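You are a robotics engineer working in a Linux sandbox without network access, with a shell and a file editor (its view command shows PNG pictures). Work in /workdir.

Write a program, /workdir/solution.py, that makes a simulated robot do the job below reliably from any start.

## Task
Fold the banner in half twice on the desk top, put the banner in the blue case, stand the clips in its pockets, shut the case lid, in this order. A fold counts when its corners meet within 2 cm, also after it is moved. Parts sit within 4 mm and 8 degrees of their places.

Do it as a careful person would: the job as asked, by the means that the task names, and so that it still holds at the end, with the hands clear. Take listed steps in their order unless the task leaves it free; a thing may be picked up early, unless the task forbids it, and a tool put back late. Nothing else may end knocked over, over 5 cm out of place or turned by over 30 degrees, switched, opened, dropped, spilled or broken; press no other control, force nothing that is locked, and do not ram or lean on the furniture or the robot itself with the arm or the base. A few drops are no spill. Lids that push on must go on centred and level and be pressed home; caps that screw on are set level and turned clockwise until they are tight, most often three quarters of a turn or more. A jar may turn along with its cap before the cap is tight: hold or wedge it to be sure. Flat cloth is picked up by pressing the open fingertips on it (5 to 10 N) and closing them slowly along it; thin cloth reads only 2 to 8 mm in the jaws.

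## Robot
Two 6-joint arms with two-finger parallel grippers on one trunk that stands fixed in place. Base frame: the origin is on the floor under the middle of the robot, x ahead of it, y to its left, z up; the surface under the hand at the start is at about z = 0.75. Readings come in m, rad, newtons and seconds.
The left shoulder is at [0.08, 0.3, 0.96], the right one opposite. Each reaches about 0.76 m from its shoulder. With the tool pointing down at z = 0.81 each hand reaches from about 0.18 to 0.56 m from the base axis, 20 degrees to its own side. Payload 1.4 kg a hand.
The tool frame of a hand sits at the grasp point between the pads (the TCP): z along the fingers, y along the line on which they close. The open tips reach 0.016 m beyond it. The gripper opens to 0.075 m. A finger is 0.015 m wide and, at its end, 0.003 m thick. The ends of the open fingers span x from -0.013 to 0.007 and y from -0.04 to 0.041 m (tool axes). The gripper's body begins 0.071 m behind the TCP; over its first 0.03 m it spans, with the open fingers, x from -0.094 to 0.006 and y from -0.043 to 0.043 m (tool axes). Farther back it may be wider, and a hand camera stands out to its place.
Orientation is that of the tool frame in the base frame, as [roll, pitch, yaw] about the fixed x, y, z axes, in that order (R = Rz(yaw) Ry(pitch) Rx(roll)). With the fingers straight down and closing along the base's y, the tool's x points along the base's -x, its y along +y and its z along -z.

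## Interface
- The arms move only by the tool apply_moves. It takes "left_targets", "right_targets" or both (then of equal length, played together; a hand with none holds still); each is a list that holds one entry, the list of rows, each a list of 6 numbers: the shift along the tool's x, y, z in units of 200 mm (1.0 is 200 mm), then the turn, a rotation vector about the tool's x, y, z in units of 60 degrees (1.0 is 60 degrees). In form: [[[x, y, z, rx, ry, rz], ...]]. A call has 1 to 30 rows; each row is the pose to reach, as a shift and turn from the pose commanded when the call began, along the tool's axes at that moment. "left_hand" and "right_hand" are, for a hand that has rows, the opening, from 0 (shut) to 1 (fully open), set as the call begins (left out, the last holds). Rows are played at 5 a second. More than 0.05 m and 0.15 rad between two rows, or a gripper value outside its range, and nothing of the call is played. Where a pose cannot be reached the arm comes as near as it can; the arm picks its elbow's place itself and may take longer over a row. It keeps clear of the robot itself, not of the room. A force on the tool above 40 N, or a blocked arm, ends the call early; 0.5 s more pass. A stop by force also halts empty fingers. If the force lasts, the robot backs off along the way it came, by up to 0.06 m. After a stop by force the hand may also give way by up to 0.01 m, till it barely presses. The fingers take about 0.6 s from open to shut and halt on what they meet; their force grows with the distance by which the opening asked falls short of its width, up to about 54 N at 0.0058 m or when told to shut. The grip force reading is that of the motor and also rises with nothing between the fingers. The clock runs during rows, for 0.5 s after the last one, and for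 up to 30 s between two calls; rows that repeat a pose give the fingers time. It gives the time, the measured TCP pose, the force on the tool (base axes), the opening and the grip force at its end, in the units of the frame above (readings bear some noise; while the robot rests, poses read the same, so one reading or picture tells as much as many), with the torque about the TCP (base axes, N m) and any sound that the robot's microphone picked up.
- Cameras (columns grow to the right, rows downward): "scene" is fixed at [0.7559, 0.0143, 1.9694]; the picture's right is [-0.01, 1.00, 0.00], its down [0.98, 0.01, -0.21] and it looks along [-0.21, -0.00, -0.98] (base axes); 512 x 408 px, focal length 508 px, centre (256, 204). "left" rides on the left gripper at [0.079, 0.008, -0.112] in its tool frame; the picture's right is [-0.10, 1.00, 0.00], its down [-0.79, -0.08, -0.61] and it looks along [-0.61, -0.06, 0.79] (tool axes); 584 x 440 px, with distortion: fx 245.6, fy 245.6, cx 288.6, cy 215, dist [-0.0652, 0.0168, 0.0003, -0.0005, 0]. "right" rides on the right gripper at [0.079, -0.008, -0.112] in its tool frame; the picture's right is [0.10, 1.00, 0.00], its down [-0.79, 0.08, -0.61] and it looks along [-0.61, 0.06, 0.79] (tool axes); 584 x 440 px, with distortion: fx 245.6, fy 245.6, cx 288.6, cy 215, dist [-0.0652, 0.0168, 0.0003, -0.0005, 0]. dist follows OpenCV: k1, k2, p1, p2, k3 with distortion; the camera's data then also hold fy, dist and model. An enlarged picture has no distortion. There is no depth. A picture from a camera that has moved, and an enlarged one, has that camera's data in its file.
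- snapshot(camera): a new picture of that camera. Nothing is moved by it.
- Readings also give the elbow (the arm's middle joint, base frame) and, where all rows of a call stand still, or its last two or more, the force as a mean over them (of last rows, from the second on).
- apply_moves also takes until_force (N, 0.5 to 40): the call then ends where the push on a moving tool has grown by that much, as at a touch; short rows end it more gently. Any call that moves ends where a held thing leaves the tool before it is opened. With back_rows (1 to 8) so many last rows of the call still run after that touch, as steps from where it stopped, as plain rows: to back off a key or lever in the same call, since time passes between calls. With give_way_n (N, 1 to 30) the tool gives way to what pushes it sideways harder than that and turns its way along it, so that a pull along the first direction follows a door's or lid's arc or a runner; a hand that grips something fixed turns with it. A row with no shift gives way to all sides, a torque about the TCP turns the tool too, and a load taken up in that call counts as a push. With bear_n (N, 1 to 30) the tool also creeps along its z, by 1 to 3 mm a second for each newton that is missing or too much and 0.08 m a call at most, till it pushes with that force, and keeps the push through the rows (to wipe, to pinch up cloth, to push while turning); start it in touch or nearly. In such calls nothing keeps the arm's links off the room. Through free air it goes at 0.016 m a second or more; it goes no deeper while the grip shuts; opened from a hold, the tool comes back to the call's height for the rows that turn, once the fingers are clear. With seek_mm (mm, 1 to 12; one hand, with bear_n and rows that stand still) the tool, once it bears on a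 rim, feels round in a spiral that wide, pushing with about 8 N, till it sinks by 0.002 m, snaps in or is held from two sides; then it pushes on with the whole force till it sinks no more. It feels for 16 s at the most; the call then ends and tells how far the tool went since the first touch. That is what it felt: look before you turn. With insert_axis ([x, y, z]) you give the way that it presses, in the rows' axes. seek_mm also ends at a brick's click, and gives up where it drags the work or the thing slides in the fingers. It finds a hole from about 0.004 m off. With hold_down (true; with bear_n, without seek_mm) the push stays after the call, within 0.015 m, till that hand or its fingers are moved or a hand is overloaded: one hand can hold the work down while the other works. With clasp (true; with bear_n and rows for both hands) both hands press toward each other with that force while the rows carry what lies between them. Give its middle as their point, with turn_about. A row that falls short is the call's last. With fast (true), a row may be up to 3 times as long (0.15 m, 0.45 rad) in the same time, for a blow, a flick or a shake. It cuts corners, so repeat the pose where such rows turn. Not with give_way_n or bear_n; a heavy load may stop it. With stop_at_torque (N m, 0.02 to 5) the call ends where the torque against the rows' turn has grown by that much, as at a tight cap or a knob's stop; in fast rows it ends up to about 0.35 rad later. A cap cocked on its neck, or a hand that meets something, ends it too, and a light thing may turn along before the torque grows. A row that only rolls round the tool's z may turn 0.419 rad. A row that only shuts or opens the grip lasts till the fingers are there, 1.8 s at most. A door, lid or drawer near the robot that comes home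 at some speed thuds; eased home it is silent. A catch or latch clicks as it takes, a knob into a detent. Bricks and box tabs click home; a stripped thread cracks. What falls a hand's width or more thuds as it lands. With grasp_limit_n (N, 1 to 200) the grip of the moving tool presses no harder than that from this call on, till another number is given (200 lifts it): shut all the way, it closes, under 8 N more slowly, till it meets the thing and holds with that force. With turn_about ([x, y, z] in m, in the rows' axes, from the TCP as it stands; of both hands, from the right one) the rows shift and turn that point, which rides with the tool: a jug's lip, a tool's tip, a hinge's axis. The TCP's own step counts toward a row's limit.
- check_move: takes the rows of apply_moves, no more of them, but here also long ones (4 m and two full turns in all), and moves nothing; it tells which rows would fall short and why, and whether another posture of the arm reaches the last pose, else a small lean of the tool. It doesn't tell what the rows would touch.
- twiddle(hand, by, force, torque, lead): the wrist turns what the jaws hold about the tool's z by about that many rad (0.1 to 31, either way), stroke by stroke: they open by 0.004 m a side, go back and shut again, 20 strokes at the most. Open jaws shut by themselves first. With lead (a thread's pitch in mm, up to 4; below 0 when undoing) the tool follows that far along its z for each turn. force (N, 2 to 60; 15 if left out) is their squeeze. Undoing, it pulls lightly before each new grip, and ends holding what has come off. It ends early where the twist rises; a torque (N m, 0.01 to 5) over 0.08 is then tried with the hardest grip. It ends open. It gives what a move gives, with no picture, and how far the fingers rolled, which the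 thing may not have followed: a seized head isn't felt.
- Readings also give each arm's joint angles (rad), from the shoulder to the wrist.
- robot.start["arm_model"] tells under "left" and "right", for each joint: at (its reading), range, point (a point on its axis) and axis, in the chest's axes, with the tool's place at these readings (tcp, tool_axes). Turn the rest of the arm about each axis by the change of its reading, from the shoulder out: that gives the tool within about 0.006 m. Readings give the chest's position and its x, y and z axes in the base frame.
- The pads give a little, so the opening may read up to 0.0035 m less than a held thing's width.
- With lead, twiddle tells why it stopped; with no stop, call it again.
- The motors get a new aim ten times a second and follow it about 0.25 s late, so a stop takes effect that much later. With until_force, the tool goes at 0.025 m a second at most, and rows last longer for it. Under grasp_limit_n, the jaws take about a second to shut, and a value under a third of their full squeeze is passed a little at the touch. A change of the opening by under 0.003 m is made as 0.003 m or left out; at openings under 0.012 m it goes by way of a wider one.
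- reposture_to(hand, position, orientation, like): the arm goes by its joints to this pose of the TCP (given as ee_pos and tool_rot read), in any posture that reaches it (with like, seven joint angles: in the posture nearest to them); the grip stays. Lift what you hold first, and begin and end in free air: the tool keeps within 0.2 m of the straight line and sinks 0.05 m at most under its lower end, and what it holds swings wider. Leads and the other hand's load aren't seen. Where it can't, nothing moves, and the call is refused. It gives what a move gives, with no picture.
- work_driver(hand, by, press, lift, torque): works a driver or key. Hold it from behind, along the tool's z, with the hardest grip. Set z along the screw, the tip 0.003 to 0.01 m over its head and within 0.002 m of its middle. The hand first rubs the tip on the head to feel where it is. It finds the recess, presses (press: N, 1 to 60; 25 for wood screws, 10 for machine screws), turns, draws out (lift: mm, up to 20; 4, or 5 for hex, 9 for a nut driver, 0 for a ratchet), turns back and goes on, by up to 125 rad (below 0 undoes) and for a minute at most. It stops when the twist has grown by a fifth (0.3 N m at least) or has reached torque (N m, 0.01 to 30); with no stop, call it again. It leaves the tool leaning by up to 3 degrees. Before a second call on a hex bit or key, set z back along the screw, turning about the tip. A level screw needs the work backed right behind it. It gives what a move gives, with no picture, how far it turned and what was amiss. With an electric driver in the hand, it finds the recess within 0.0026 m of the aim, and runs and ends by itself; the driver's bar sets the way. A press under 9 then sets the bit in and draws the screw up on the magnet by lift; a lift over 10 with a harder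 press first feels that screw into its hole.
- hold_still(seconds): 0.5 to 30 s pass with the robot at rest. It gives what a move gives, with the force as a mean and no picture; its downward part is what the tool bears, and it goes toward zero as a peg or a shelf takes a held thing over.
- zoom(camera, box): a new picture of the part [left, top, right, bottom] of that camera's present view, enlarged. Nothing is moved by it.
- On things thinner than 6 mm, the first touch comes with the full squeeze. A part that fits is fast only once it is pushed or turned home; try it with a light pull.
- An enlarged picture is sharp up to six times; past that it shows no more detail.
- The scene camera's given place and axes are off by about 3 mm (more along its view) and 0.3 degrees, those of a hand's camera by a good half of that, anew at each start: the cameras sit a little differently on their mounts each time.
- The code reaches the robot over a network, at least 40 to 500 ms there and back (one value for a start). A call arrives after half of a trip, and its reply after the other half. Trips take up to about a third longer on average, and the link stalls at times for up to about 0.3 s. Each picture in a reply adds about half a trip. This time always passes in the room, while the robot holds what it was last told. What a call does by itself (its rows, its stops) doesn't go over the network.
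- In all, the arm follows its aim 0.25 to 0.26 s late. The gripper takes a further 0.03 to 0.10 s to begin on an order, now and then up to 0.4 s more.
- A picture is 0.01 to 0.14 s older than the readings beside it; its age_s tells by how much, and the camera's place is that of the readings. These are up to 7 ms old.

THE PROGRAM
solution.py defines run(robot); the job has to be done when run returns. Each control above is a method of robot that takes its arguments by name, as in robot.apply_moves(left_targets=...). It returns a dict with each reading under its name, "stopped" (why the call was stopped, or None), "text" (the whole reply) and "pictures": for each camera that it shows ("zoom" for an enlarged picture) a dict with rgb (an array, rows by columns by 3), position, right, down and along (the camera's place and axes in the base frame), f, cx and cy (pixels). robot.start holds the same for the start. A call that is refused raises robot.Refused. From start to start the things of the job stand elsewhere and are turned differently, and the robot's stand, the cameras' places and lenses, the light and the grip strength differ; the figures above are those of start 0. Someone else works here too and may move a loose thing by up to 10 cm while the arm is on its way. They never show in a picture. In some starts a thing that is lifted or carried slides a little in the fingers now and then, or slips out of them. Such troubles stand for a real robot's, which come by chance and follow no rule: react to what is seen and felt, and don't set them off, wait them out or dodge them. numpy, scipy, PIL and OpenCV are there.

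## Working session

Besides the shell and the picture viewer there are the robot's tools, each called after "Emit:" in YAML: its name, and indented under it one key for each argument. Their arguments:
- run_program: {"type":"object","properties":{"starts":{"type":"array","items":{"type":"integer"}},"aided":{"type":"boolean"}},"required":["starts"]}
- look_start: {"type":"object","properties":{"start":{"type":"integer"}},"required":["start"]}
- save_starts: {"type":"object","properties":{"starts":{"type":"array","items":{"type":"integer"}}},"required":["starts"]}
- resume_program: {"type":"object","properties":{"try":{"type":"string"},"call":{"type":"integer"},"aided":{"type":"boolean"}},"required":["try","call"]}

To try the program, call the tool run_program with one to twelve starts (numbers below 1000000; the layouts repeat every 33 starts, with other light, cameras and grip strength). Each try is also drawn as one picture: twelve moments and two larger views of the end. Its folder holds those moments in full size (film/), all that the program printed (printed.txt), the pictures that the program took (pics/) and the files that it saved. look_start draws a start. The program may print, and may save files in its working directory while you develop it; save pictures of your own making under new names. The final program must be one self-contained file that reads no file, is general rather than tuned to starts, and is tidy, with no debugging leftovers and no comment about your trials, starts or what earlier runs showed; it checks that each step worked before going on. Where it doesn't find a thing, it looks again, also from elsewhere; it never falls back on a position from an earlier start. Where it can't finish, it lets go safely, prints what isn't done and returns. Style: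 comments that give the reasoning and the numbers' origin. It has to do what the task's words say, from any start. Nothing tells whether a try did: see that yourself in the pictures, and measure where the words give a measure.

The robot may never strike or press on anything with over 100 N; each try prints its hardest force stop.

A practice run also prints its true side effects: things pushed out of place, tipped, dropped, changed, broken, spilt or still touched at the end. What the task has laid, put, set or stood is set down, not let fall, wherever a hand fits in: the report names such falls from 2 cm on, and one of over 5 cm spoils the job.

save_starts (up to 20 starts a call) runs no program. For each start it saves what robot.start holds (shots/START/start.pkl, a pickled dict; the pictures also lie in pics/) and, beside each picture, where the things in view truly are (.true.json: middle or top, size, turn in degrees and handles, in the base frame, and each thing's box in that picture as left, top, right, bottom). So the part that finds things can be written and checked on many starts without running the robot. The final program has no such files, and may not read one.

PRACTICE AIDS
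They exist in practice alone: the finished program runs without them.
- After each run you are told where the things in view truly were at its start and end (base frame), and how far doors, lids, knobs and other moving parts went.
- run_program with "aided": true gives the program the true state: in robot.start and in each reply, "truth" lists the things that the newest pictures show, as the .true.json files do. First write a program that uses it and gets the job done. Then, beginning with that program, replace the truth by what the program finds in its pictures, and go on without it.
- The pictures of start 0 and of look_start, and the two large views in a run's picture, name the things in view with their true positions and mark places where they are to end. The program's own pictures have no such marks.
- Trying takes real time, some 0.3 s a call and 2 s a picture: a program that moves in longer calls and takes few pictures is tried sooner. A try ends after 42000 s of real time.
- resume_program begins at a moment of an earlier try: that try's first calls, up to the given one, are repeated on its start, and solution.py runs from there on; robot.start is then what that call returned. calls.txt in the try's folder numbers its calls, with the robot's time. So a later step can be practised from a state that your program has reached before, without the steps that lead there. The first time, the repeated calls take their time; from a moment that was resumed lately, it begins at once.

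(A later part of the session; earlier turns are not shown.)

View /workdir/v/a.png

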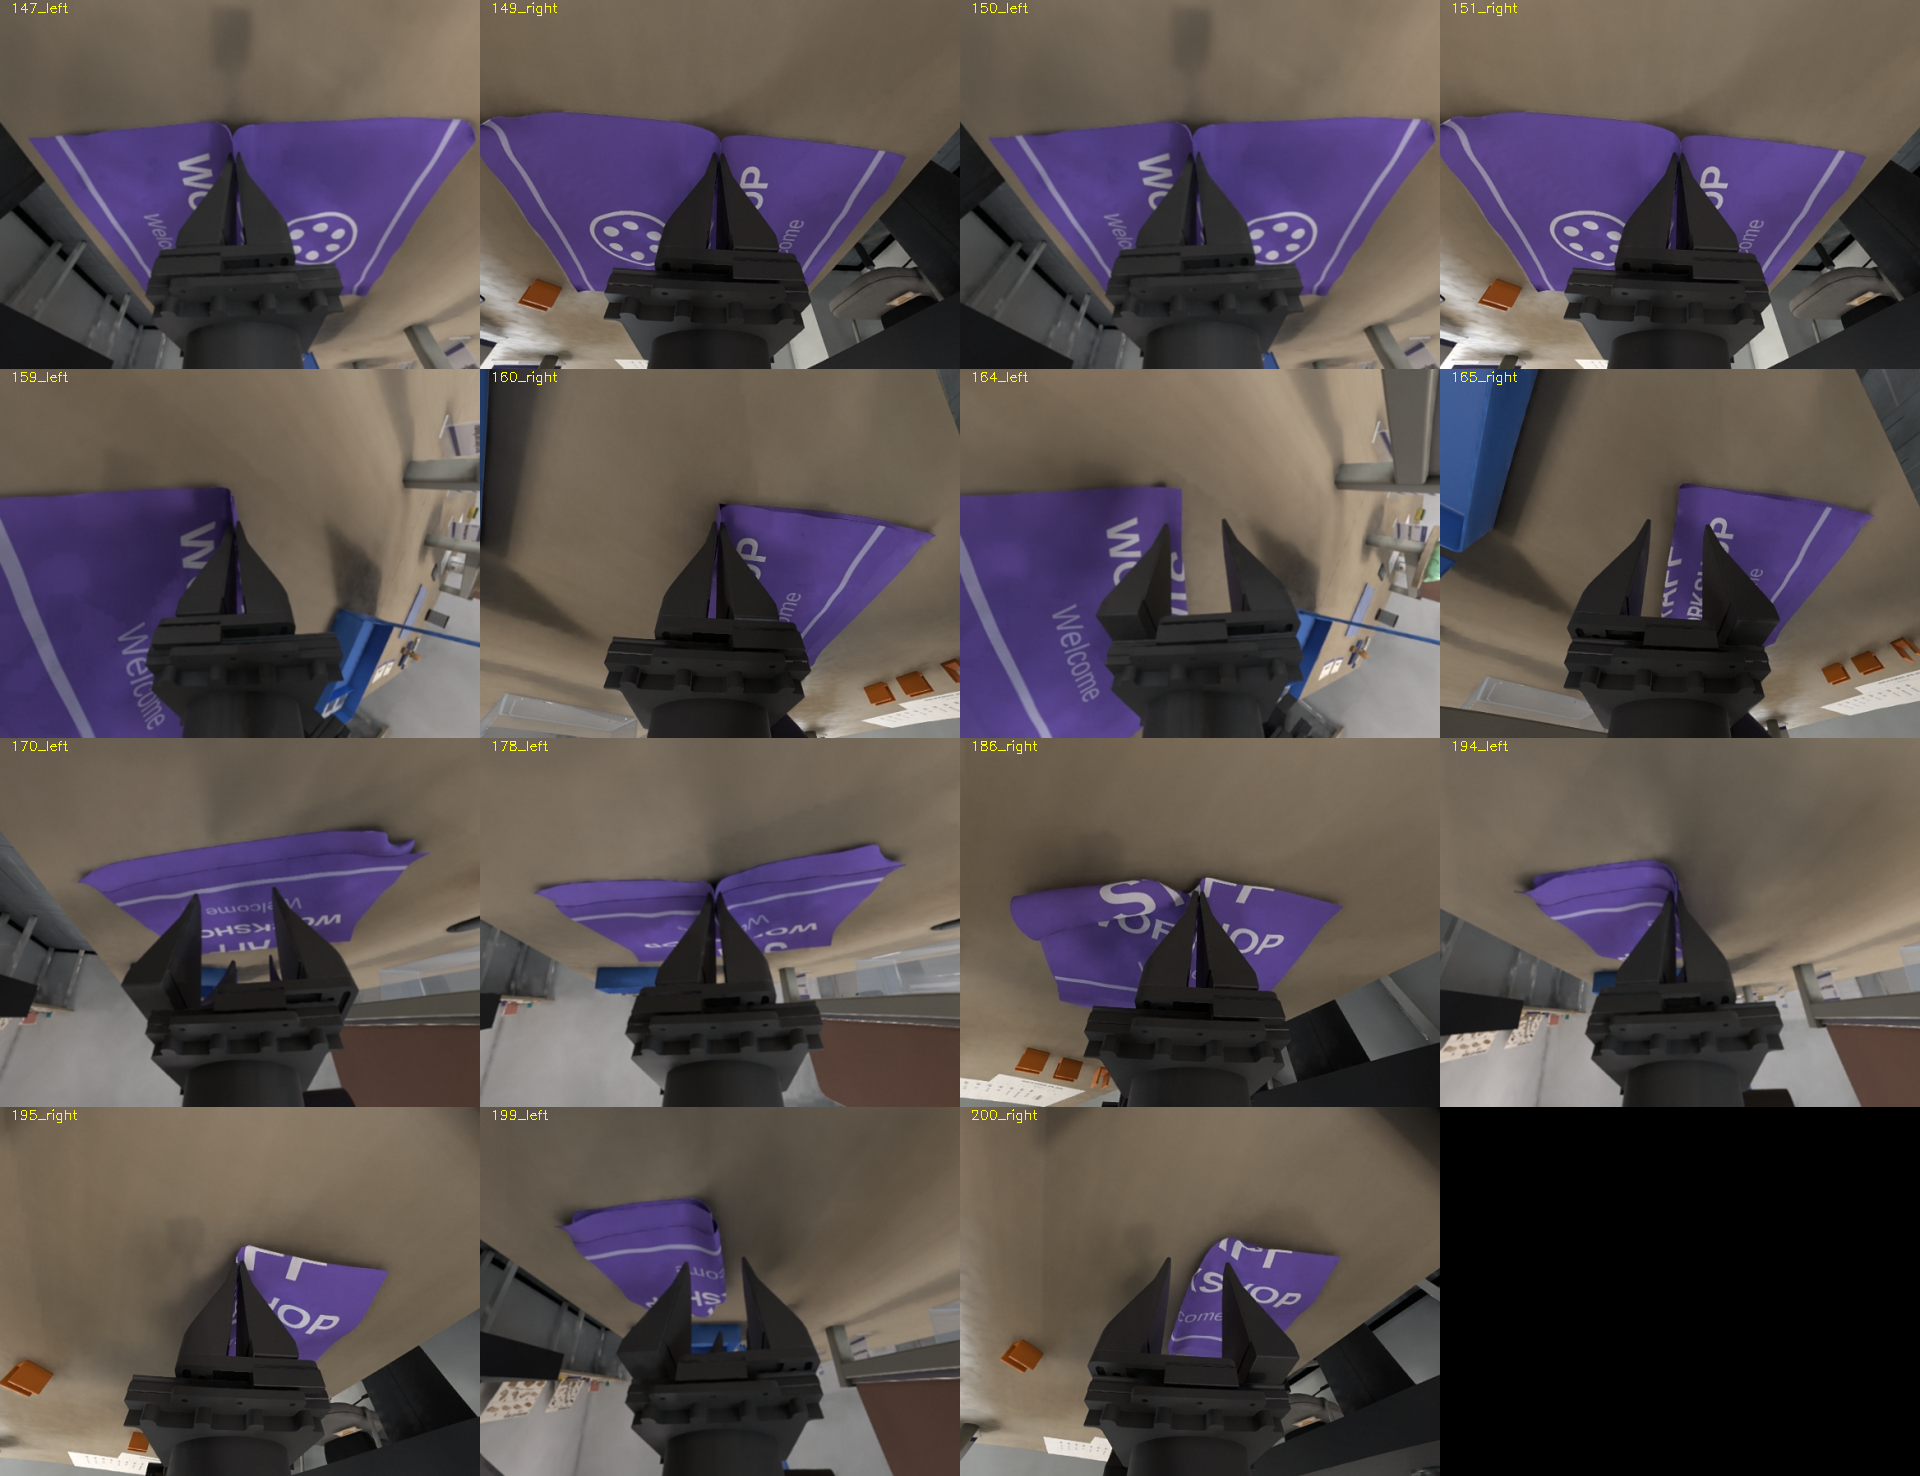

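```bash
cd /workdir && ls runs | tail -14; for s in 2 3 4; do echo "== $s"; grep -v "TEXT\|checkpoint" runs/026_start$s/log.txt | cut -c1-170; done
```

```text
025_start5
025_start6
026_start0
026_start1
026_start10
026_start11
026_start16
026_start2
026_start22
026_start3
026_start4
026_start5
026_start6
026_start7
== 2
[2.1|11] case [389,-269] [1.000e-01 1.049e+02] 0.9
[2.1|13] cal scene [-5.   3.2  3.3] [-0.05 -0.24  0.04] 0.87
[6.5|20] cal right [ 6.1 -4.9  2.9] [ 1.08 -0.9   0.5 ] 0.92
[9.7|29] cal right [ 2.4  0.1 -1.6] [0.3  0.07 0.28] 0.76
[13.5|40] cal right [ 0.5 -3.9 -0.4] [ 0.39 -0.5  -0.1 ] 0.87
[19.8|57] cal left [-5.1 -8.5 10.2] [-4.46  0.63  4.24] 0.89
[22.3|65] cal left [ 1.6  1.3 -4.1] [-0.26 -1.17  0.29] 0.77
[24.9|72] cal left [ 2.1  3.4 14.5] [ 0.21 -0.56 -0.26] 0.76
[28.6|81] variant 1 0.08 CAB (0.02, 0.045) False
[28.6|83] clips [('[401,413]', 108, np.float64(1.0)), ('[342,452]', 155, np.float64(0.91)), ('[660,464]', 82, np.float64(0.83)), ('[257,485]', 134, np.float64(0.97))]
[32.5|94] sight l [8,3] 106 foot 0 0.97
[36.1|102] pick l [410,416] yaw 106 tilt 0.0 twist 0.0 off [-2,0,-1]
[37.9|107] gap 0.0246
[43.0|130] put l [319,516] off [-4,-1,1] [-0.6, -2.0, 6.4]
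[47.6|144] clips [('[342,452]', 155, np.float64(0.97)), ('[660,464]', 82, np.float64(0.83)), ('[257,485]', 134, np.float64(0.96)), ('[301,512]', 42, np.float64(0.81))]
[47.6|148]   ban  [[264,204,16],[350,170,1],[477,211,1],[357,166,55]] 0.22 80 [94,133,139,108]
[47.6|148] ROUND diagonal
[63.5|266] pinch l [275,194] ang 28 yaw -18 tilt 0.0 askew 90  press 0,3,2 shut 3,1,2 up -0,-2,26 gap 0.0019
[72.2|370]    single ['[2,23,41,30]']
[79.0|433]   ban  [[335,309,191],[357,191,10],[405,-26,2],[355,180,1]] 0.27 217 [217,222,212,231]
[79.0|433] trailing r exp [360,-41] off [57,15] from holder 339
[91.2|530] pinch r [417,-26] ang 90 yaw -3 tilt 0.0 askew 0  press 1,-1,3 shut 26,-3,4 up 23,1,22 gap 0.0016
[103.9|646] taut 473 lags [2,3,2,6,8,14,24]
[103.9|650]    taut ['[2,26,48,34]', '[49,38,3,25]']
[105.8|662] lane [330,266] -0.45 far 0.24 cost 1.0
[113.6|734]    shaken [[-2,1,-2],[-7,-13,-23],[-21,-42,0],[-9,-28,-20]] [262,397,273,352]
[126.1|832]   ban  [[676,363,1],[388,329,1],[436,-48,34],[360,169,1]] 0.58 34 [290,381,232,371]
[126.1|832] trailing l exp [300,203] off [166,-83] from holder 173
[138.0|926]    single ['[48,38,3,24]']
[144.4|979]   ban  [[400,117,1],[364,-11,1],[353,-263,217],[305,-133,6]] 0.32 217 [133,332,252,267]
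[144.4|979] trailing l exp [360,89] off [51,22] from holder 374
[150.2|1037] STOP row 1 (left hand): the held thing left the tool
[156.7|1078] pinch l [411,111] ang 85 yaw -15 tilt 0.0 askew 0  press -3,-3,5 shut 24,2,6 up 23,4,27 gap 0.0016
[168.8|1171] taut 476 lags [7,6,6,7,8,11,21]
[168.8|1174]    taut ['[1,25,49,36]', '[49,37,3,25]']
[170.6|1185] lane [310,148] 0.15 far 0.24 cost 0.7
[176.9|1238]    shaken [[0,1,0],[0,-15,-21],[6,-46,1],[8,-29,-20]] [267,385,270,368]
[189.0|1346]   ban  [[515,417,10],[332,199,1],[567,-51,39],[391,92,1]] 0.54 39 [285,345,230,348]
[189.0|1346] trailing l exp [321,79] off [32,113] from holder 333
[195.8|1425] STOP row 1 (left hand): the held thing left the tool
[202.0|1469] pinch l [353,192] ang 93 yaw -86 tilt 0.0 askew 0  press -2,1,3 shut 29,2,3 up 29,-1,28 gap 0.0019
[218.5|1618] taut 374 lags [-2,2,2,-1,2,1,4,2,20,38]
[218.5|1622]    taut ['[26,2,39,45]', '[48,38,3,25]']
[220.9|1637] lane [300,177] 0.0 far 0.26 cost 0.8
[227.5|1696]    shaken [[-4,3,-26],[-1,0,-1],[-1,-37,2],[2,-37,-26]] [259,373,274,404]
[250.5|1881]    single ['[47,38,3,24]']
[257.1|1936]   ban  [[327,93,1],[358,4,1],[350,-262,222],[430,-164,33]] 0.36 222 [94,346,227,279]
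[257.1|1936] trailing l exp [360,89] off [13,3] from holder 352
[263.6|2010] STOP row 1 (left hand): the held thing left the tool
[270.0|2060] pinch l [373,92] ang 176 yaw -1 tilt 0.0 askew 0  press -1,-1,5 shut 26,1,5 up 27,4,26 gap 0.0019
[279.7|2148] taut 411 lags [7,7,9,22,36]
[279.7|2153]    taut ['[4,9,42,39]', '[42,38,3,25]']
[281.6|2169] lane [300,187] 0.0 far 0.24 cost 0.7
[288.0|2244]    shaken [[-4,0,-1],[1,-4,-9],[-2,-39,1],[0,-30,-25]] [105,371,273,389]
[300.2|2349]   ban  [[503,437,12],[480,328,1],[531,-18,47],[333,70,3]] 0.61 47 [112,353,221,405]
[300.2|2355]   ban  [[503,437,12],[480,328,1],[531,-18,47],[333,70,3]] 0.61 47 [112,353,221,405]
[300.2|2355] trailing l exp [300,117] off [50,-25] from holder 217
[307.9|2427] STOP row 1 (left hand): the held thing left the tool
[312.5|2451] pinch l [350,91] ang 86 yaw -49 tilt 0.0 askew 11  press -1,2,5 shut 13,1,5 up 25,-1,25 gap 0.0022
[321.9|2539] taut 234 lags [-3,2,12,28]
[321.9|2542]    taut ['[35,36,25,3]', '[46,37,3,21]']
[333.7|2633] clips [('[342,452]', 155, np.float64(0.96)), ('[659,464]', 80, np.float64(0.78)), ('[257,485]', 134, np.float64(0.96)), ('[301,512]', 42, np.float64(0.81))]
[333.7|2637]   ban  [[279,242,1],[355,122,10],[440,11,62],[445,187,4]] 0.33 62 [142,149,185,175]
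[333.7|2637] ROUND diagonal
[350.1|2720] pinch l [465,-17] ang 52 yaw -151 tilt 0.0 askew 0  press -3,1,7 shut -8,-1,7 up 21,5,18 gap 0.0
[362.1|2815] pinch l [465,-17] ang 52 yaw -151 tilt 0.0 askew 0  press -1,0,7 shut 7,-6,7 up 30,-1,23 gap 0.0131
[372.0|2884]    single ['[46,39,5,21]']
[378.8|2924]   ban  [[361,-42,3],[287,80,19],[319,327,209],[293,322,24]] 0.28 223 [144,313,187,371]
[378.8|2924] trailing r exp [360,-41] off [11,-2] from holder 351
[390.5|2993] pinch r [371,-43] ang 78 yaw 2 tilt 0.0 askew 0  press -0,-3,4 shut 25,-4,4 up 29,-14,40 gap 0.0016
[401.4|3059] taut 449 lags [5,5,3,7,12,23]
[401.4|3062]    taut ['[46,37,5,19]', '[3,24,46,39]']
[403.2|3075] lane [310,148] 0.15 far 0.24 cost 0.8
[409.7|3128]    shaken [[5,-43,2],[5,-31,-21],[-4,0,0],[-2,-9,-18]] [257,381,197,401]
[422.3|3219]   ban  [[561,-34,46],[375,50,13],[478,402,12],[349,270,12]] 0.53 46 [207,367,185,372]
[422.3|3225]   ban  [[561,-34,46],[375,50,13],[478,402,12],[349,270,12]] 0.53 46 [207,367,185,372]
[422.3|3225] trailing l exp [321,79] off [64,-37] from holder 208
[429.4|3279] TIME UP
== 3
[1.8|7] case [431,-320] [  0.2 105.3] 0.91
[1.8|8] cal scene [ 2.2 -3.2 -1.7] [0.17 0.11 0.09] 0.93
[4.3|14] cal right [-7.3 -0.7  3. ] [-0.02  2.83 -0.23] 0.91
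[6.7|21] cal right [ 3.9 -0.1 -2.3] [0.42 0.16 0.56] 0.77
[9.7|29] cal right [ 4.6 -4.4  1.3] [-0.14 -0.4  -0.02] 0.9
[14.8|43] cal left [-15.   34.7  -4. ] [-6.03 -3.12 -2.23] 0.42
[14.8|43] cal left [  4.7  54.3 -40.8] [-9.97 -6.66 -7.76] 0.3
[14.8|43] cal left [-14.7  35.1  -4.6] [-6.13 -3.21 -2.29] 0.42
[14.8|43] cal left [  5.   54.3 -40.5] [-9.59 -7.11 -7.8 ] 0.31
[14.8|44] cal left [  2.9   4.6 -40.7] [-10.02  -7.01  -7.23] 0.42
[14.8|44] cal left [  5.   54.5 -40.4] [-9.73 -6.7  -8.02] 0.31
[14.8|44] cal left [-14.9  34.9  -4.3] [-6.12 -3.23 -2.09] 0.42
[17.5|52] cal left [ 22.9 -18.5  18.2] [-1.97 -0.04 -5.05] 0.48
[17.5|52] cal left [16.8 53.1 27.2] [ 0.15 -4.04 -8.46] 0.34
[17.5|52] cal left [-14.2 -11.9  10.3] [-4.24 -3.98 -0.56] 0.82
[19.7|59] cal left [-0.  -1.3 13.7] [-0.4  -0.7  -0.29] 0.66
[22.6|66] variant 1 0.115 ABC (0.045,) False
[22.6|67] clips [('[324,434]', 7, np.float64(1.0)), ('[370,325]', 62, np.float64(1.0)), ('[532,333]', 113, np.float64(0.96)), ('[462,279]', 29, np.float64(0.97))]
[25.2|75] sight l [16,-4] 57 foot 3 0.98
[27.6|82] pick l [387,321] yaw 57 tilt 0.0 twist 0.0 off [-4,0,0]
[29.2|87] gap 0.0245
[32.7|101] put l [391,465] off [-5,1,5] [0.3, -0.4, 8.3]
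[36.6|113] clips [('[357,457]', 53, np.float64(0.24)), ('[532,333]', 114, np.float64(0.96)), ('[462,279]', 30, np.float64(0.97))]
[41.0|125] clips [('[340,422]', 6, np.float64(1.0)), ('[386,459]', 25, np.float64(0.96)), ('[473,266]', 31, np.float64(0.95)), ('[544,319]', 119, np.float64(0.9))]
[43.7|133] sight l [16,-7] 26 foot 6 0.99
[46.1|139] pick l [478,272] yaw 26 tilt 0.0 twist 0.0 off [-2,0,1]
[47.7|144] gap 0.0245
[51.2|157] put l [461,465] off [-4,4,7] [1.3, -0.1, 7.9]
[55.2|169] clips [('[357,457]', 52, np.float64(0.22)), ('[437,474]', 23, np.float64(0.96)), ('[532,333]', 113, np.float64(0.97))]
[59.6|180] clips [('[339,423]', 6, np.float64(1.0)), ('[389,462]', 12, np.float64(0.49)), ('[543,319]', 119, np.float64(0.9))]
[64.0|192] clips [('[343,447]', 35, np.float64(0.22)), ('[456,483]', 24, np.float64(1.0))]
[68.7|203] clips [('[533,327]', 68, np.float64(0.48))]
[73.3|217] clips [('[451,508]', 23, np.float64(0.98)), ('[548,358]', 115, np.float64(0.98))]
[76.8|228] sight l [15,-6] 116 foot 8 0.98
[79.0|234] pick l [547,328] yaw -64 tilt 0.0 twist 3.1 off [-2,4,13]
[81.9|243] gap 0.0035
[86.0|255] clips [('[360,462]', 52, np.float64(0.23)), ('[437,475]', 23, np.float64(0.85)), ('[542,340]', 112, np.float64(1.0))]
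[90.4|267] clips [('[341,422]', 6, np.float64(1.0)), ('[386,462]', 14, np.float64(0.53)), ('[555,325]', 116, np.float64(0.93))]
[94.8|279] clips [('[337,445]', 30, np.float64(0.35)), ('[456,483]', 25, np.float64(1.0))]
[99.0|290] clips [('[538,335]', 88, np.float64(0.71))]
[103.8|303] clips [('[451,508]', 23, np.float64(0.98)), ('[558,365]', 113, np.float64(0.98))]
[107.2|313] sight l [16,-6] 113 foot 8 1.0
[109.6|319] pick l [558,334] yaw -67 tilt 0.0 twist 3.1 off [-5,1,16]
[111.8|324] gap 0.0
[116.2|336] clips [('[357,457]', 53, np.float64(0.23)), ('[437,475]', 22, np.float64(0.93)), ('[549,344]', 110, np.float64(0.99))]
[120.5|347] clips [('[338,423]', 6, np.float64(1.0)), ('[383,461]', 17, np.float64(0.55)), ('[561,328]', 115, np.float64(0.9))]
[124.9|358] clips [('[346,449]', 34, np.float64(0.21)), ('[457,483]', 23, np.float64(0.96))]
[129.2|369] clips [('[541,338]', 103, np.float64(1.0))]
[133.8|382] clips [('[449,508]', 22, np.float64(1.0)), ('[565,368]', 115, np.float64(1.0))]
[137.3|393] sight l [17,-6] 113 foot 9 1.0
[140.0|399] pick l [566,337] yaw -67 tilt 0.0 twist 3.1 off [9,0,0]
[142.2|405] gap 0.004
[143.1|416] STOP row 13 (left hand): the arm was blocked ([0.1364, 0.4808, 0.9942], [-1.0, -2.2, -3.3], [-1.11, -0.02, 0.0, 1.82, 1.46, 1.6, -0.18], 13, [1.51, -1.65, -0.
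[147.5|419] clips [('[357,457]', 56, np.float64(0.22)), ('[437,474]', 22, np.float64(0.94)), ('[507,328]', 110, np.float64(0.99))]
[151.9|430] clips [('[339,423]', 6, np.float64(1.0)), ('[384,461]', 16, np.float64(0.54)), ('[520,314]', 117, np.float64(0.93))]
[156.2|441] clips [('[340,444]', 12, np.float64(0.32)), ('[460,485]', 24, np.float64(1.0)), ('[521,328]', 95, np.float64(0.73))]
[160.6|451] clips []
[165.4|464] clips [('[451,508]', 23, np.float64(0.98)), ('[523,353]', 116, np.float64(0.97))]
[168.9|474] sight l [13,-5] 114 foot 7 1.0
[171.3|480] pick l [521,324] yaw -66 tilt 0.0 twist 3.1 off [-2,2,7]
[173.3|485] gap 0.0243
[178.2|501] put l [511,465] off [2,13,8] [-9.1, -4.0, 4.6]
[180.2|512] STOP row 8 (left hand): the arm was blocked ([0.141, 0.4926, 0.9992], [-0.6, -2.7, -2.4], [-1.1, -0.05, 0.0, 1.8, 1.42, 1.61, -0.17], 8, [1.64, 0.74, -0.75, 0
[182.8|514] STOP row 1 (left hand): the arm was blocked ([0.1456, 0.4974, 0.9949], [-1.7, -4.2, -2.8], [-1.1, 0.02, 0.0, 1.76, 1.44, 1.6, -0.18], 1, [-0.01, -0.02, -0.0, 
[184.1|515] clips [('[362,461]', 57, np.float64(0.23)), ('[471,480]', -4, np.float64(0.26))]
[188.4|526] clips [('[339,424]', 5, np.float64(1.0))]
[192.7|538] clips [('[343,447]', 16, np.float64(0.29)), ('[469,481]', -7, np.float64(0.37))]
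[197.0|549] clips []
[201.6|562] clips [('[480,505]', -6, np.float64(0.37))]
[201.6|565]   ban  [[355,111,10],[431,87,1],[589,81,1],[458,128,46]] 0.23 84 [80,158,146,110]
[201.6|565] ROUND diagonal
[213.5|631] pinch l [363,106] ang 61 yaw -64 tilt 0.0 askew 0  press -3,2,7 shut -1,1,7 up 17,-3,33 gap 0.0
[223.3|724] pinch l [363,106] ang 61 yaw -64 tilt 0.0 askew 0  press 1,-0,10 shut 33,-6,10 up 28,-2,30 gap 0.0018
[232.0|790]    single ['[3,26,47,36]']
[237.2|829]   ban  [[352,276,210],[409,143,2],[368,-84,6],[344,53,1]] 0.3 210 [253,231,139,306]
[237.2|829] trailing r exp [376,-90] off [27,-11] from holder 361
[245.9|897] pinch r [404,-101] ang 143 yaw -3 tilt 0.0 askew 0  press 3,-5,0 shut 29,-5,1 up 27,-9,24 gap 0.0018
[254.7|966] taut 469 lags [4,5,4,7,6,15,28]
[254.7|968]    taut ['[3,27,45,36]', '[49,37,4,21]']
[255.7|975] lane [337,194] -0.3 far 0.24 cost 0.8
[262.2|1028]    shaken [[-3,2,0],[-6,-14,-25],[-16,-40,-1],[-9,-31,-19]] [289,370,213,377]
[272.4|1111]   ban  [[643,346,7],[371,244,1],[489,-59,24],[418,74,2]] 0.6 36 [291,326,152,353]
[272.4|1113]   ban  [[643,346,7],[371,244,1],[489,-59,24],[418,74,2]] 0.6 36 [291,326,152,353]
[272.4|1113] trailing l exp [316,128] off [72,69] from holder 316
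[282.9|1197] pinch l [388,196] ang 163 yaw -81 tilt 0.0 askew 0  press -2,1,7 shut 27,-0,7 up 27,-1,30 gap 0.002
[293.6|1309] taut 350 lags [1,2,4,2,-3,5,5,18,37]
[293.6|1311]    taut ['[25,4,34,44]', '[45,36,5,21]']
[295.5|1329] lane [316,125] 0.0 far 0.26 cost 0.8
[301.2|1389]    shaken [[-1,2,-27],[-3,1,-2],[-3,-32,-1],[3,-38,-23]] [253,329,227,406]
[310.8|1508] STOP row 9 (left hand): the arm was blocked ([0.1225, 0.4853, 1.0072], [-0.9, -3.5, -2.4], [-1.17, -0.06, 0.0, 1.79, 1.48, 1.61, -0.19], 9, [2.58, 0.92, -0.6
[323.6|1598]    single ['[46,38,5,20]']
[329.1|1647]   ban  [[412,30,9],[386,-26,18],[342,-301,200],[339,-164,54]] 0.24 221 [62,333,200,212]
[329.1|1647] trailing l exp [376,37] off [48,-21] from holder 331
[339.2|1745] pinch l [424,15] ang 73 yaw 3 tilt 0.0 askew 0  press -1,-1,10 shut 28,4,13 up 28,1,24 gap 0.0015
[345.8|1803] taut 399 lags [7,9,12,23]
[345.8|1804]    taut ['[14,12,42,43]', '[46,38,4,22]']
[346.9|1811] lane [316,135] 0.0 far 0.24 cost 0.7
[352.7|1861]    shaken [[3,4,-15],[0,-3,-14],[-3,-40,-2],[5,-36,-22]] [71,391,217,407]
[362.7|1948]   ban  [[411,361,1],[429,292,1],[527,-44,26],[390,-51,1]] 0.59 50 [71,351,139,413]
[362.7|1950]   ban  [[411,361,1],[429,292,1],[527,-44,26],[390,-51,1]] 0.59 50 [71,351,139,413]
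[362.7|1950] trailing l exp [316,65] off [73,-23] from holder 196
[373.6|2042]    single ['[46,38,5,20]']
[379.1|2093]   ban  [[416,52,1],[436,-69,9],[343,-300,201],[326,-152,68]] 0.22 221 [123,314,200,233]
[379.1|2093] trailing l exp [376,37] off [44,6] from holder 357
[384.1|2167] STOP row 1 (left hand): the held thing left the tool
[389.1|2205] pinch l [420,43] ang 63 yaw -10 tilt 0.0 askew 0  press 1,1,10 shut 25,1,10 up 25,-3,20 gap 0.002
[395.2|2270] taut 399 lags [9,10,11,23]
[395.2|2271]    taut ['[9,14,42,20]', '[45,38,4,22]']
[396.3|2280] lane [316,135] 0.0 far 0.24 cost 0.7
[402.1|2338]    shaken [[-4,4,-8],[0,-3,-15],[-4,-39,-2],[4,-33,-21]] [111,390,219,409]
[411.7|2423]   ban  [[472,380,1],[412,271,1],[530,-48,21],[391,-23,1]] 0.54 43 [124,341,143,411]
[411.7|2423] trailing l exp [316,65] off [198,-209] from holder 86
[422.2|2505]    single ['[46,38,5,20]']
[427.6|2546]   ban  [[406,56,1],[449,-70,7],[346,-302,201],[336,-202,40]] 0.27 222 [133,319,190,270]
[427.6|2546] trailing l exp [376,37] off [40,7] from holder 359
[429.6|2567] TIME UP
== 4
[1.8|8] case [489,-468] [-1.00e-01  1.05e+02] 0.91
[1.8|9] cal scene [-3.5 -0.7  3.5] [ 0.04 -0.14  0.03] 0.89
[4.6|15] cal right [ 2.8 -4.   1.7] [ 0.1  -0.54  1.07] 0.8
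[6.8|22] cal right [ 6.1 -0.7 -2.5] [ 0.32 -0.07  0.6 ] 0.81
[10.0|31] cal right [ 4.7 -2.2  1.5] [-0.18  0.12 -0.29] 0.8
[15.4|47] cal left [13.6 -4.3 54.9] [11.95 11.9   3.39] 0.43
[15.4|47] cal left [  9.7  20.2 -17. ] [ 4.37  1.81 -0.26] 0.83
[17.4|54] cal left [ 1.3 -2.8 -2.9] [ 0.64  0.96 -0.18] 0.77
[19.3|59] cal left [ -5.2   3.7 -34.2] [-4.59 -6.03 -0.08] 0.38
[22.4|67] variant 0 0.08 BCA (0.02, 0.045) True
[22.4|68] clips [('[368,274]', 7, np.float64(0.95)), ('[402,139]', 7, np.float64(0.99)), ('[445,215]', 79, np.float64(0.96)), ('[536,106]', 61, np.float64(0.82))]
[26.5|80] sight l [-12,2] 75 foot -7 1.0
[29.1|86] pick l [432,217] yaw -105 tilt 0.0 twist 3.1 off [1,3,-1]
[30.6|91] gap 0.0246
[36.0|111] put l [429,317] off [-3,0,-3] [0.1, 0.2, 4.6]
[40.2|124] clips [('[368,274]', 7, np.float64(0.98)), ('[443,309]', 3, np.float64(0.94)), ('[402,139]', 7, np.float64(0.99)), ('[536,107]', 62, np.float64(0.83))]
[43.3|134] sight l [-10,8] 7 foot -7 1.0
[45.8|141] pick l [392,147] yaw 7 tilt 0.0 twist 0.0 off [2,-1,0]
[47.4|146] gap 0.0246
[51.3|162] put l [519,317] off [-1,4,-4] [0.7, 0.2, 1.6]
[55.5|174] clips [('[368,274]', 7, np.float64(0.95)), ('[443,309]', 2, np.float64(0.96)), ('[529,314]', 3, np.float64(0.96)), ('[536,107]', 63, np.float64(0.87))]
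[58.8|186] sight l [-11,10] 60 foot -7 0.99
[61.4|192] pick l [525,117] yaw 60 tilt 0.3 twist 0.0 off [-2,-2,-2]
[63.1|197] gap 0.0246
[67.3|214] put l [599,317] off [0,5,-2] [0.1, -0.1, 1.8]
[71.7|229] clips [('[368,274]', 7, np.float64(0.97)), ('[443,309]', 2, np.float64(0.94)), ('[529,314]', 2, np.float64(0.96)), ('[608,312]', 3, np.float64(0.98))]
[71.7|232]   ban  [[384,37,26],[457,-7,0],[636,-19,1],[621,103,2]] 0.25 66 [89,179,123,247]
[71.7|232] ROUND diagonal
[84.0|344] pinch l [381,40] ang 30 yaw -20 tilt 0.0 askew 90  press -1,-0,-5 shut 3,1,-5 up 0,-3,22 gap 0.0108
[92.0|427]    single ['[3,11,36,29]']
[97.3|476]   ban  [[429,259,220],[460,224,68],[399,17,14],[425,142,1]] 0.21 233 [159,222,128,248]
[97.3|476] trailing r exp [434,-90] off [2,80] from holder 269
[107.0|559] pinch r [435,-10] ang 119 yaw -4 tilt 0.0 askew 0  press 1,-1,3 shut 26,-3,4 up 26,1,20 gap 0.0124
[114.2|631] taut 410 lags [4,4,12,20,37]
[114.2|632]    taut ['[3,23,40,35]', '[41,35,4,16]']
[115.3|642] lane [384,27] -0.15 far 0.24 cost 1.3
[121.3|695]    shaken [[-1,-1,1],[0,-11,-22],[-7,-37,-3],[1,-33,-14]] [249,328,140,354]
[131.2|785]   ban  [[734,187,8],[460,106,1],[572,-194,3],[545,-117,1]] 0.56 41 [286,320,82,358]
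[131.2|785] trailing l exp [374,-42] off [110,-1] from holder 198
[141.5|876]    single ['[40,35,3,13]']
[147.2|931]   ban  [[522,-104,1],[444,-172,1],[412,-348,180],[469,-381,40]] 0.27 219 [103,253,155,285]
[147.2|931] trailing l exp [434,-10] off [50,-65] from holder 288
[157.2|1026] pinch l [483,-75] ang 119 yaw -18 tilt 0.5 askew 0  press 0,1,-2 shut 22,17,-1 up 22,-1,17 gap 0.0022
[162.5|1074] taut 344 lags [10,28]
[162.5|1075]    taut ['[10,7,34,38]', '[40,35,3,16]']
[163.8|1086] lane [374,24] 0.0 far 0.26 cost 2.4
[169.4|1137]    shaken [[-2,3,-10],[0,-1,-10],[-1,-33,-3],[3,-35,-17]] [41,331,139,384]
[177.2|1226] STOP row 6 (left hand): the arm was blocked (arm near the other arm) ([0.5529, -0.0121, 0.8902], [-0.8, 3.2, -0.6], [0.56, 1.03, 0.0, 0.69, 0.88, 1.57, 0.03]
[190.4|1349]    single ['[40,34,3,13]']
[196.3|1413]   ban  [[471,-75,2],[448,-181,1],[413,-338,193],[502,-378,58]] 0.24 232 [108,250,167,310]
[196.3|1413] trailing l exp [434,-10] off [31,-56] from holder 295
[206.4|1523] pinch l [464,-66] ang 93 yaw -158 tilt -0.4 askew 11  press 1,0,-1 shut 33,7,-0 up 22,1,19 gap 0.0019
[213.9|1611] taut 393 lags [5,5,12,29]
[213.9|1612]    taut ['[1,9,38,38]', '[39,32,2,16]']
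[215.0|1623] lane [384,27] -0.15 far 0.24 cost 1.2
[221.2|1687]    shaken [[1,-1,-1],[0,-7,-6],[-7,-36,-1],[-3,-35,-15]] [86,306,147,375]
[231.9|1788]   ban  [[677,170,9],[612,104,5],[581,-192,2],[532,-128,1]] 0.35 52 [93,298,81,332]
[231.9|1788] trailing l exp [374,-42] off [122,-87] from holder 119
[242.2|1889]    single ['[40,34,3,13]']
[248.0|1946]   ban  [[472,-128,1],[432,-171,5],[416,-339,190],[473,-367,50]] 0.21 230 [59,250,154,244]
[248.0|1946] trailing l exp [434,-10] off [-8,-85] from holder 264
[258.4|2053] pinch l [426,-95] ang 126 yaw 14 tilt 0.5 askew 11  press 2,1,-1 shut 35,11,2 up 25,3,32 gap 0.0027
[263.6|2111] taut 336 lags [18,36]
[263.6|2113]    taut ['[4,7,33,35]', '[35,35,3,16]']
[264.9|2131] lane [374,24] 0.0 far 0.26 cost 2.4
[270.5|2220]    shaken [[4,0,-4],[2,0,-9],[-1,-32,-3],[3,-31,-16]] [59,320,141,337]
[278.7|2328] STOP row 5 (left hand): the arm was blocked (arm near the other arm) ([0.5842, 0.0211, 0.8964], [5.2, 2.2, 0.3], [0.46, 1.06, 0.0, 0.63, 0.89, 1.56, 0.3], 10
[292.0|2445]    single ['[39,34,3,13]']
[297.8|2503]   ban  [[454,-110,11],[444,-178,1],[416,-339,196],[488,-386,60]] 0.2 237 [69,254,161,282]
[297.8|2503] trailing l exp [434,-10] off [45,-84] from holder 269
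[306.4|2593] pinch l [479,-94] ang 133 yaw -14 tilt 0.5 askew 0  press -1,-0,-2 shut 22,19,-1 up 23,-2,15 gap 0.0124
[311.7|2645] taut 342 lags [13,30]
[311.7|2646]    taut ['[2,8,33,36]', '[35,35,3,16]']
[321.1|2724] clips [('[368,273]', 7, np.float64(0.95)), ('[443,309]', 3, np.float64(0.96)), ('[529,314]', 2, np.float64(0.96)), ('[608,312]', 2, np.float64(0.98))]
[321.1|2727]   ban  [[523,50,13],[444,60,1],[530,-194,39],[553,-191,0]] 0.26 51 [81,271,45,243]
[321.1|2727] ROUND diagonal
[331.5|2783] pinch r [532,-235] ang 64 yaw -19 tilt 0.0 askew 0  press -4,2,3 shut 17,-4,11 up 28,-0,46 gap 0.0019
[339.6|2846]    single ['[39,43,14,6]']
[345.4|2881]   ban  [[439,-122,3],[369,-71,1],[422,-375,54],[441,-360,153]] 0.29 233 [87,313,102,281]
[345.4|2881] trailing l exp [434,-10] off [-68,-51] from holder 305
[355.8|2948] pinch l [365,-61] ang 108 yaw 8 tilt 0.0 askew 0  press 0,1,-3 shut 25,2,-3 up 21,-2,17 gap 0.0019
[363.4|3006] taut 423 lags [1,5,4,10,24]
[363.4|3008]    taut ['[23,1,32,43]', '[37,42,16,6]']
[364.6|3015] lane [384,27] -0.15 far 0.24 cost 1.3
[370.6|3056]    shaken [[3,-10,-20],[0,-1,-2],[1,-31,-12],[-4,-41,-6]] [214,319,131,349]
[381.1|3129]   ban  [[502,147,4],[656,199,1],[553,-112,3],[588,-185,1]] 0.47 55 [163,328,81,343]
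[381.1|3129] trailing l exp [374,-42] off [129,-10] from holder 186
[392.5|3212]    single ['[39,43,14,6]']
[398.4|3254]   ban  [[443,-126,1],[390,-52,1],[442,-395,49],[445,-346,153]] 0.29 231 [91,350,115,267]
[398.4|3254] trailing l exp [434,-10] off [-50,-35] from holder 317
[409.0|3335] pinch l [384,-45] ang 92 yaw 2 tilt 0.0 askew 0  press -1,-1,-3 shut 25,4,-3 up 23,-2,18 gap 0.0019
[417.3|3414] taut 444 lags [5,7,4,5,13,28]
[417.3|3415]    taut ['[24,1,34,46]', '[37,45,17,7]']
[418.5|3425] lane [384,27] -0.15 far 0.24 cost 1.3
[424.4|3479]    shaken [[2,-12,-22],[1,-1,-1],[0,-33,-13],[-4,-43,-6]] [233,341,129,352]
[429.5|3531] TIME UP
```

```bash
cd /workdir && grep -v "TEXT\|checkpoint\|cal \|clips\|sight\|pick\|put " runs/026_start5/log.txt | cut -c1-200 | tail -42; ls runs/026_start5 runs/026_start5/pics | head -70 | tr '\n' ' '
```

```text
[191.0|1177] edge [278,115] [291,-179] off -6 bends 6 missing [3,4]
[191.0|1177] mid ['[200,138]', '[200,-151]']
[191.0|1177]    flat [[9,150,1],[8,-144,0],[405,-151,13],[411,117,11]]
[191.0|1187] plan ([('[478,115]', -88, 0), ('[491,-174]', 92, 0)], '[453,28]', np.float64(-1.0)) 3.2
[215.8|1330] pinch l [478,115] ang 180 yaw -88 tilt 0.0 askew 90  press -0,1,3 shut -2,-1,2 up 2,0,18 gap 0.002
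[215.8|1335] pinch r [491,-174] ang 180 yaw 92 tilt 0.0 askew 90  press 0,2,1 shut 1,-1,1 up -2,0,20 gap 0.002
[215.8|1351]    pinched [[37,148,1],[37,-145,1],[393,-152,12],[394,121,11]]
[220.2|1384]    hung [[2,149,-177],[14,-137,-172],[24,-146,-197],[32,125,-196]] span 254
[229.8|1482]    turned [[-11,153,-174],[2,-128,-169],[10,-132,-199],[20,135,-193]] span 255
[235.6|1552]   tips [('[[173,125,18]]', None, -83, 0.68), ('[[172,-124,15]]', None, 90, 0.01)]
[235.6|1552]    down [[22,170,10],[12,-126,3],[-13,-127,7],[24,144,1]]
[240.5|1585]    open [[22,170,10],[13,-125,2],[-11,-127,8],[24,144,1]]
[246.0|1597]   ban  [[608,101,10],[355,-50,2],[340,-31,8],[587,86,1]] 0.52 18 [295,25,273,27]
[246.0|1597] rectangle -1.12 [('[0,149]', '6'), ('[0,-149]', '7'), ('[193,155]', '0'), ('[211,-136]', '2')]
[246.0|1597] FOLD1 true 27 top-bottom l,r ['[-4,25,9]', '[-24,-5,6]'] [[9,155,10],[34,-139,2],[10,-144,8],[13,129,1]]
[246.0|1597] plan ([('[462,48]', -64, 0.45), ('[561,-133]', 127, 0)], '[402,-117]', np.float64(0.2)) 2.4
[251.2|1611]   layers before [[17,155,10],[42,-139,2],[18,-144,8],[21,129,1]] F 1.4 gap 0.0551
[265.6|1719]   layers depth 0.020 [[17,139,7],[33,-115,1],[6,-106,5],[18,121,1]] F 8.1 gap 0.0027
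[265.6|1719] GATHERED 0.02 [40,46]
[277.4|1840] pinch r [561,-133] ang 180 yaw 127 tilt 0.0 askew 79  press 0,-2,2 shut 4,-5,2 up -3,-0,17 gap 0.0017
[280.2|1874]    hung [[20,81,-134],[-3,69,-131],[-2,99,-131],[0,89,-125]] span 175
[285.1|1920]    turned [[25,77,-136],[0,68,-134],[2,97,-134],[4,86,-128]] span 175
[289.6|1980]   tips [('[[128,83,21]]', None, -92, 0.47), ('[[128,-86,17]]', None, 99, 0.02)]
[289.6|1980]    down [[22,84,1],[6,75,3],[10,102,8],[25,93,9]]
[294.7|2020]    open [[22,87,1],[6,79,3],[11,105,8],[25,95,9]]
[299.6|2031]   ban  [[406,-28,1],[392,-39,3],[392,-12,8],[408,-19,9]] 0.27 31 [18,27,17,12]
[299.6|2031] rectangle 0.15 [('[0,106]', '8'), ('[0,-106]', '3'), ('[148,106]', '3'), ('[149,-95]', '16')]
[299.6|2031] FOLD2 true 27 [[21,84,1],[6,75,3],[10,102,8],[25,93,9]]
[299.6|2033] case [477,-466] [ -0.2 105.4] 0.9
[299.6|2033] STOW [486,-203] 209 0.18 0
[312.5|2137] pinch r [486,-203] ang 180 yaw 10 tilt 0.0 askew 0  press 2,-1,4 shut 9,-7,2 up 37,-4,21 gap 0.0031
[312.5|2155]    lifted [[24,-53,-25],[22,-55,-25],[22,-52,-24],[24,-53,-24]] [24,35,18,11]
[318.3|2239]    over [[31,-78,-25],[29,-79,-25],[30,-76,-24],[31,-77,-24]] [21,30,17,12]
[321.8|2294]    over [[31,-89,-25],[30,-91,-24],[30,-88,-24],[31,-89,-24]] [23,30,16,10]
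[324.6|2331]   tips [('[[157,498,236]]', None, 52, 0.0), ('[[506,-505,19]]', None, -2, 0.32)]
[324.6|2331]    down [[469,-394,5],[450,-404,7],[454,-376,16],[466,-386,15]]
[329.2|2378]    open [[469,-394,5],[450,-404,7],[454,-376,16],[467,-386,15]]
[332.2|2385] case [477,-466] [ -0.2 105.4] 0.89
[332.2|2387]   ban  [[469,-394,5],[450,-404,7],[454,-376,16],[467,-386,15]] 0.23 55 [22,30,16,13]
[332.2|2387] STOWED x [-50,113] y [-105,91]
[332.2|2387] FOLD3 true 30 [[469,-394,5],[450,-404,7],[454,-376,16],[467,-386,15]]
[332.2|2387] STOW RESULT True
runs/026_start5: calls.txt ck_cal.pkl ck_flat.pkl ck_fold1.pkl ck_fold2.pkl ck_fold3.pkl film film.png log.txt pics printed.txt solution.py view01.jpg view02.jpg view03.jpg view04.jpg view05.jpg view06.jpg view07.jpg  runs/026_start5/pics: 000_left.json 000_left.png 000_right.json 000_right.png 000_scene.json 000_scene.png 002_scene.json 002_scene.png 003_zoom.json 003_zoom.png 004_zoom.json 004_zoom.png 006_right.json 006_right.png 009_right.json 009_right.png 011_right.json 011_right.png 015_left.json 015_left.png 018_left.json 018_left.png 020_left.json 020_left.png 023_zoom.json 023_zoom.png 024_zoom.json 024_zoom.png 027_left.json 027_left.png 039_zoom.json 039_zoom.png 040_zoom.json 040_zoom.png 043_left.json 043_left.png 055_zoom.json 055_zoom.png 056_zoom.json 056_zoom.png 057_zoom.json 057_zoom.png 067_left.json 067_left.png 072_scene.json 072_scene.png 076_right.json 076_right.png 
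```

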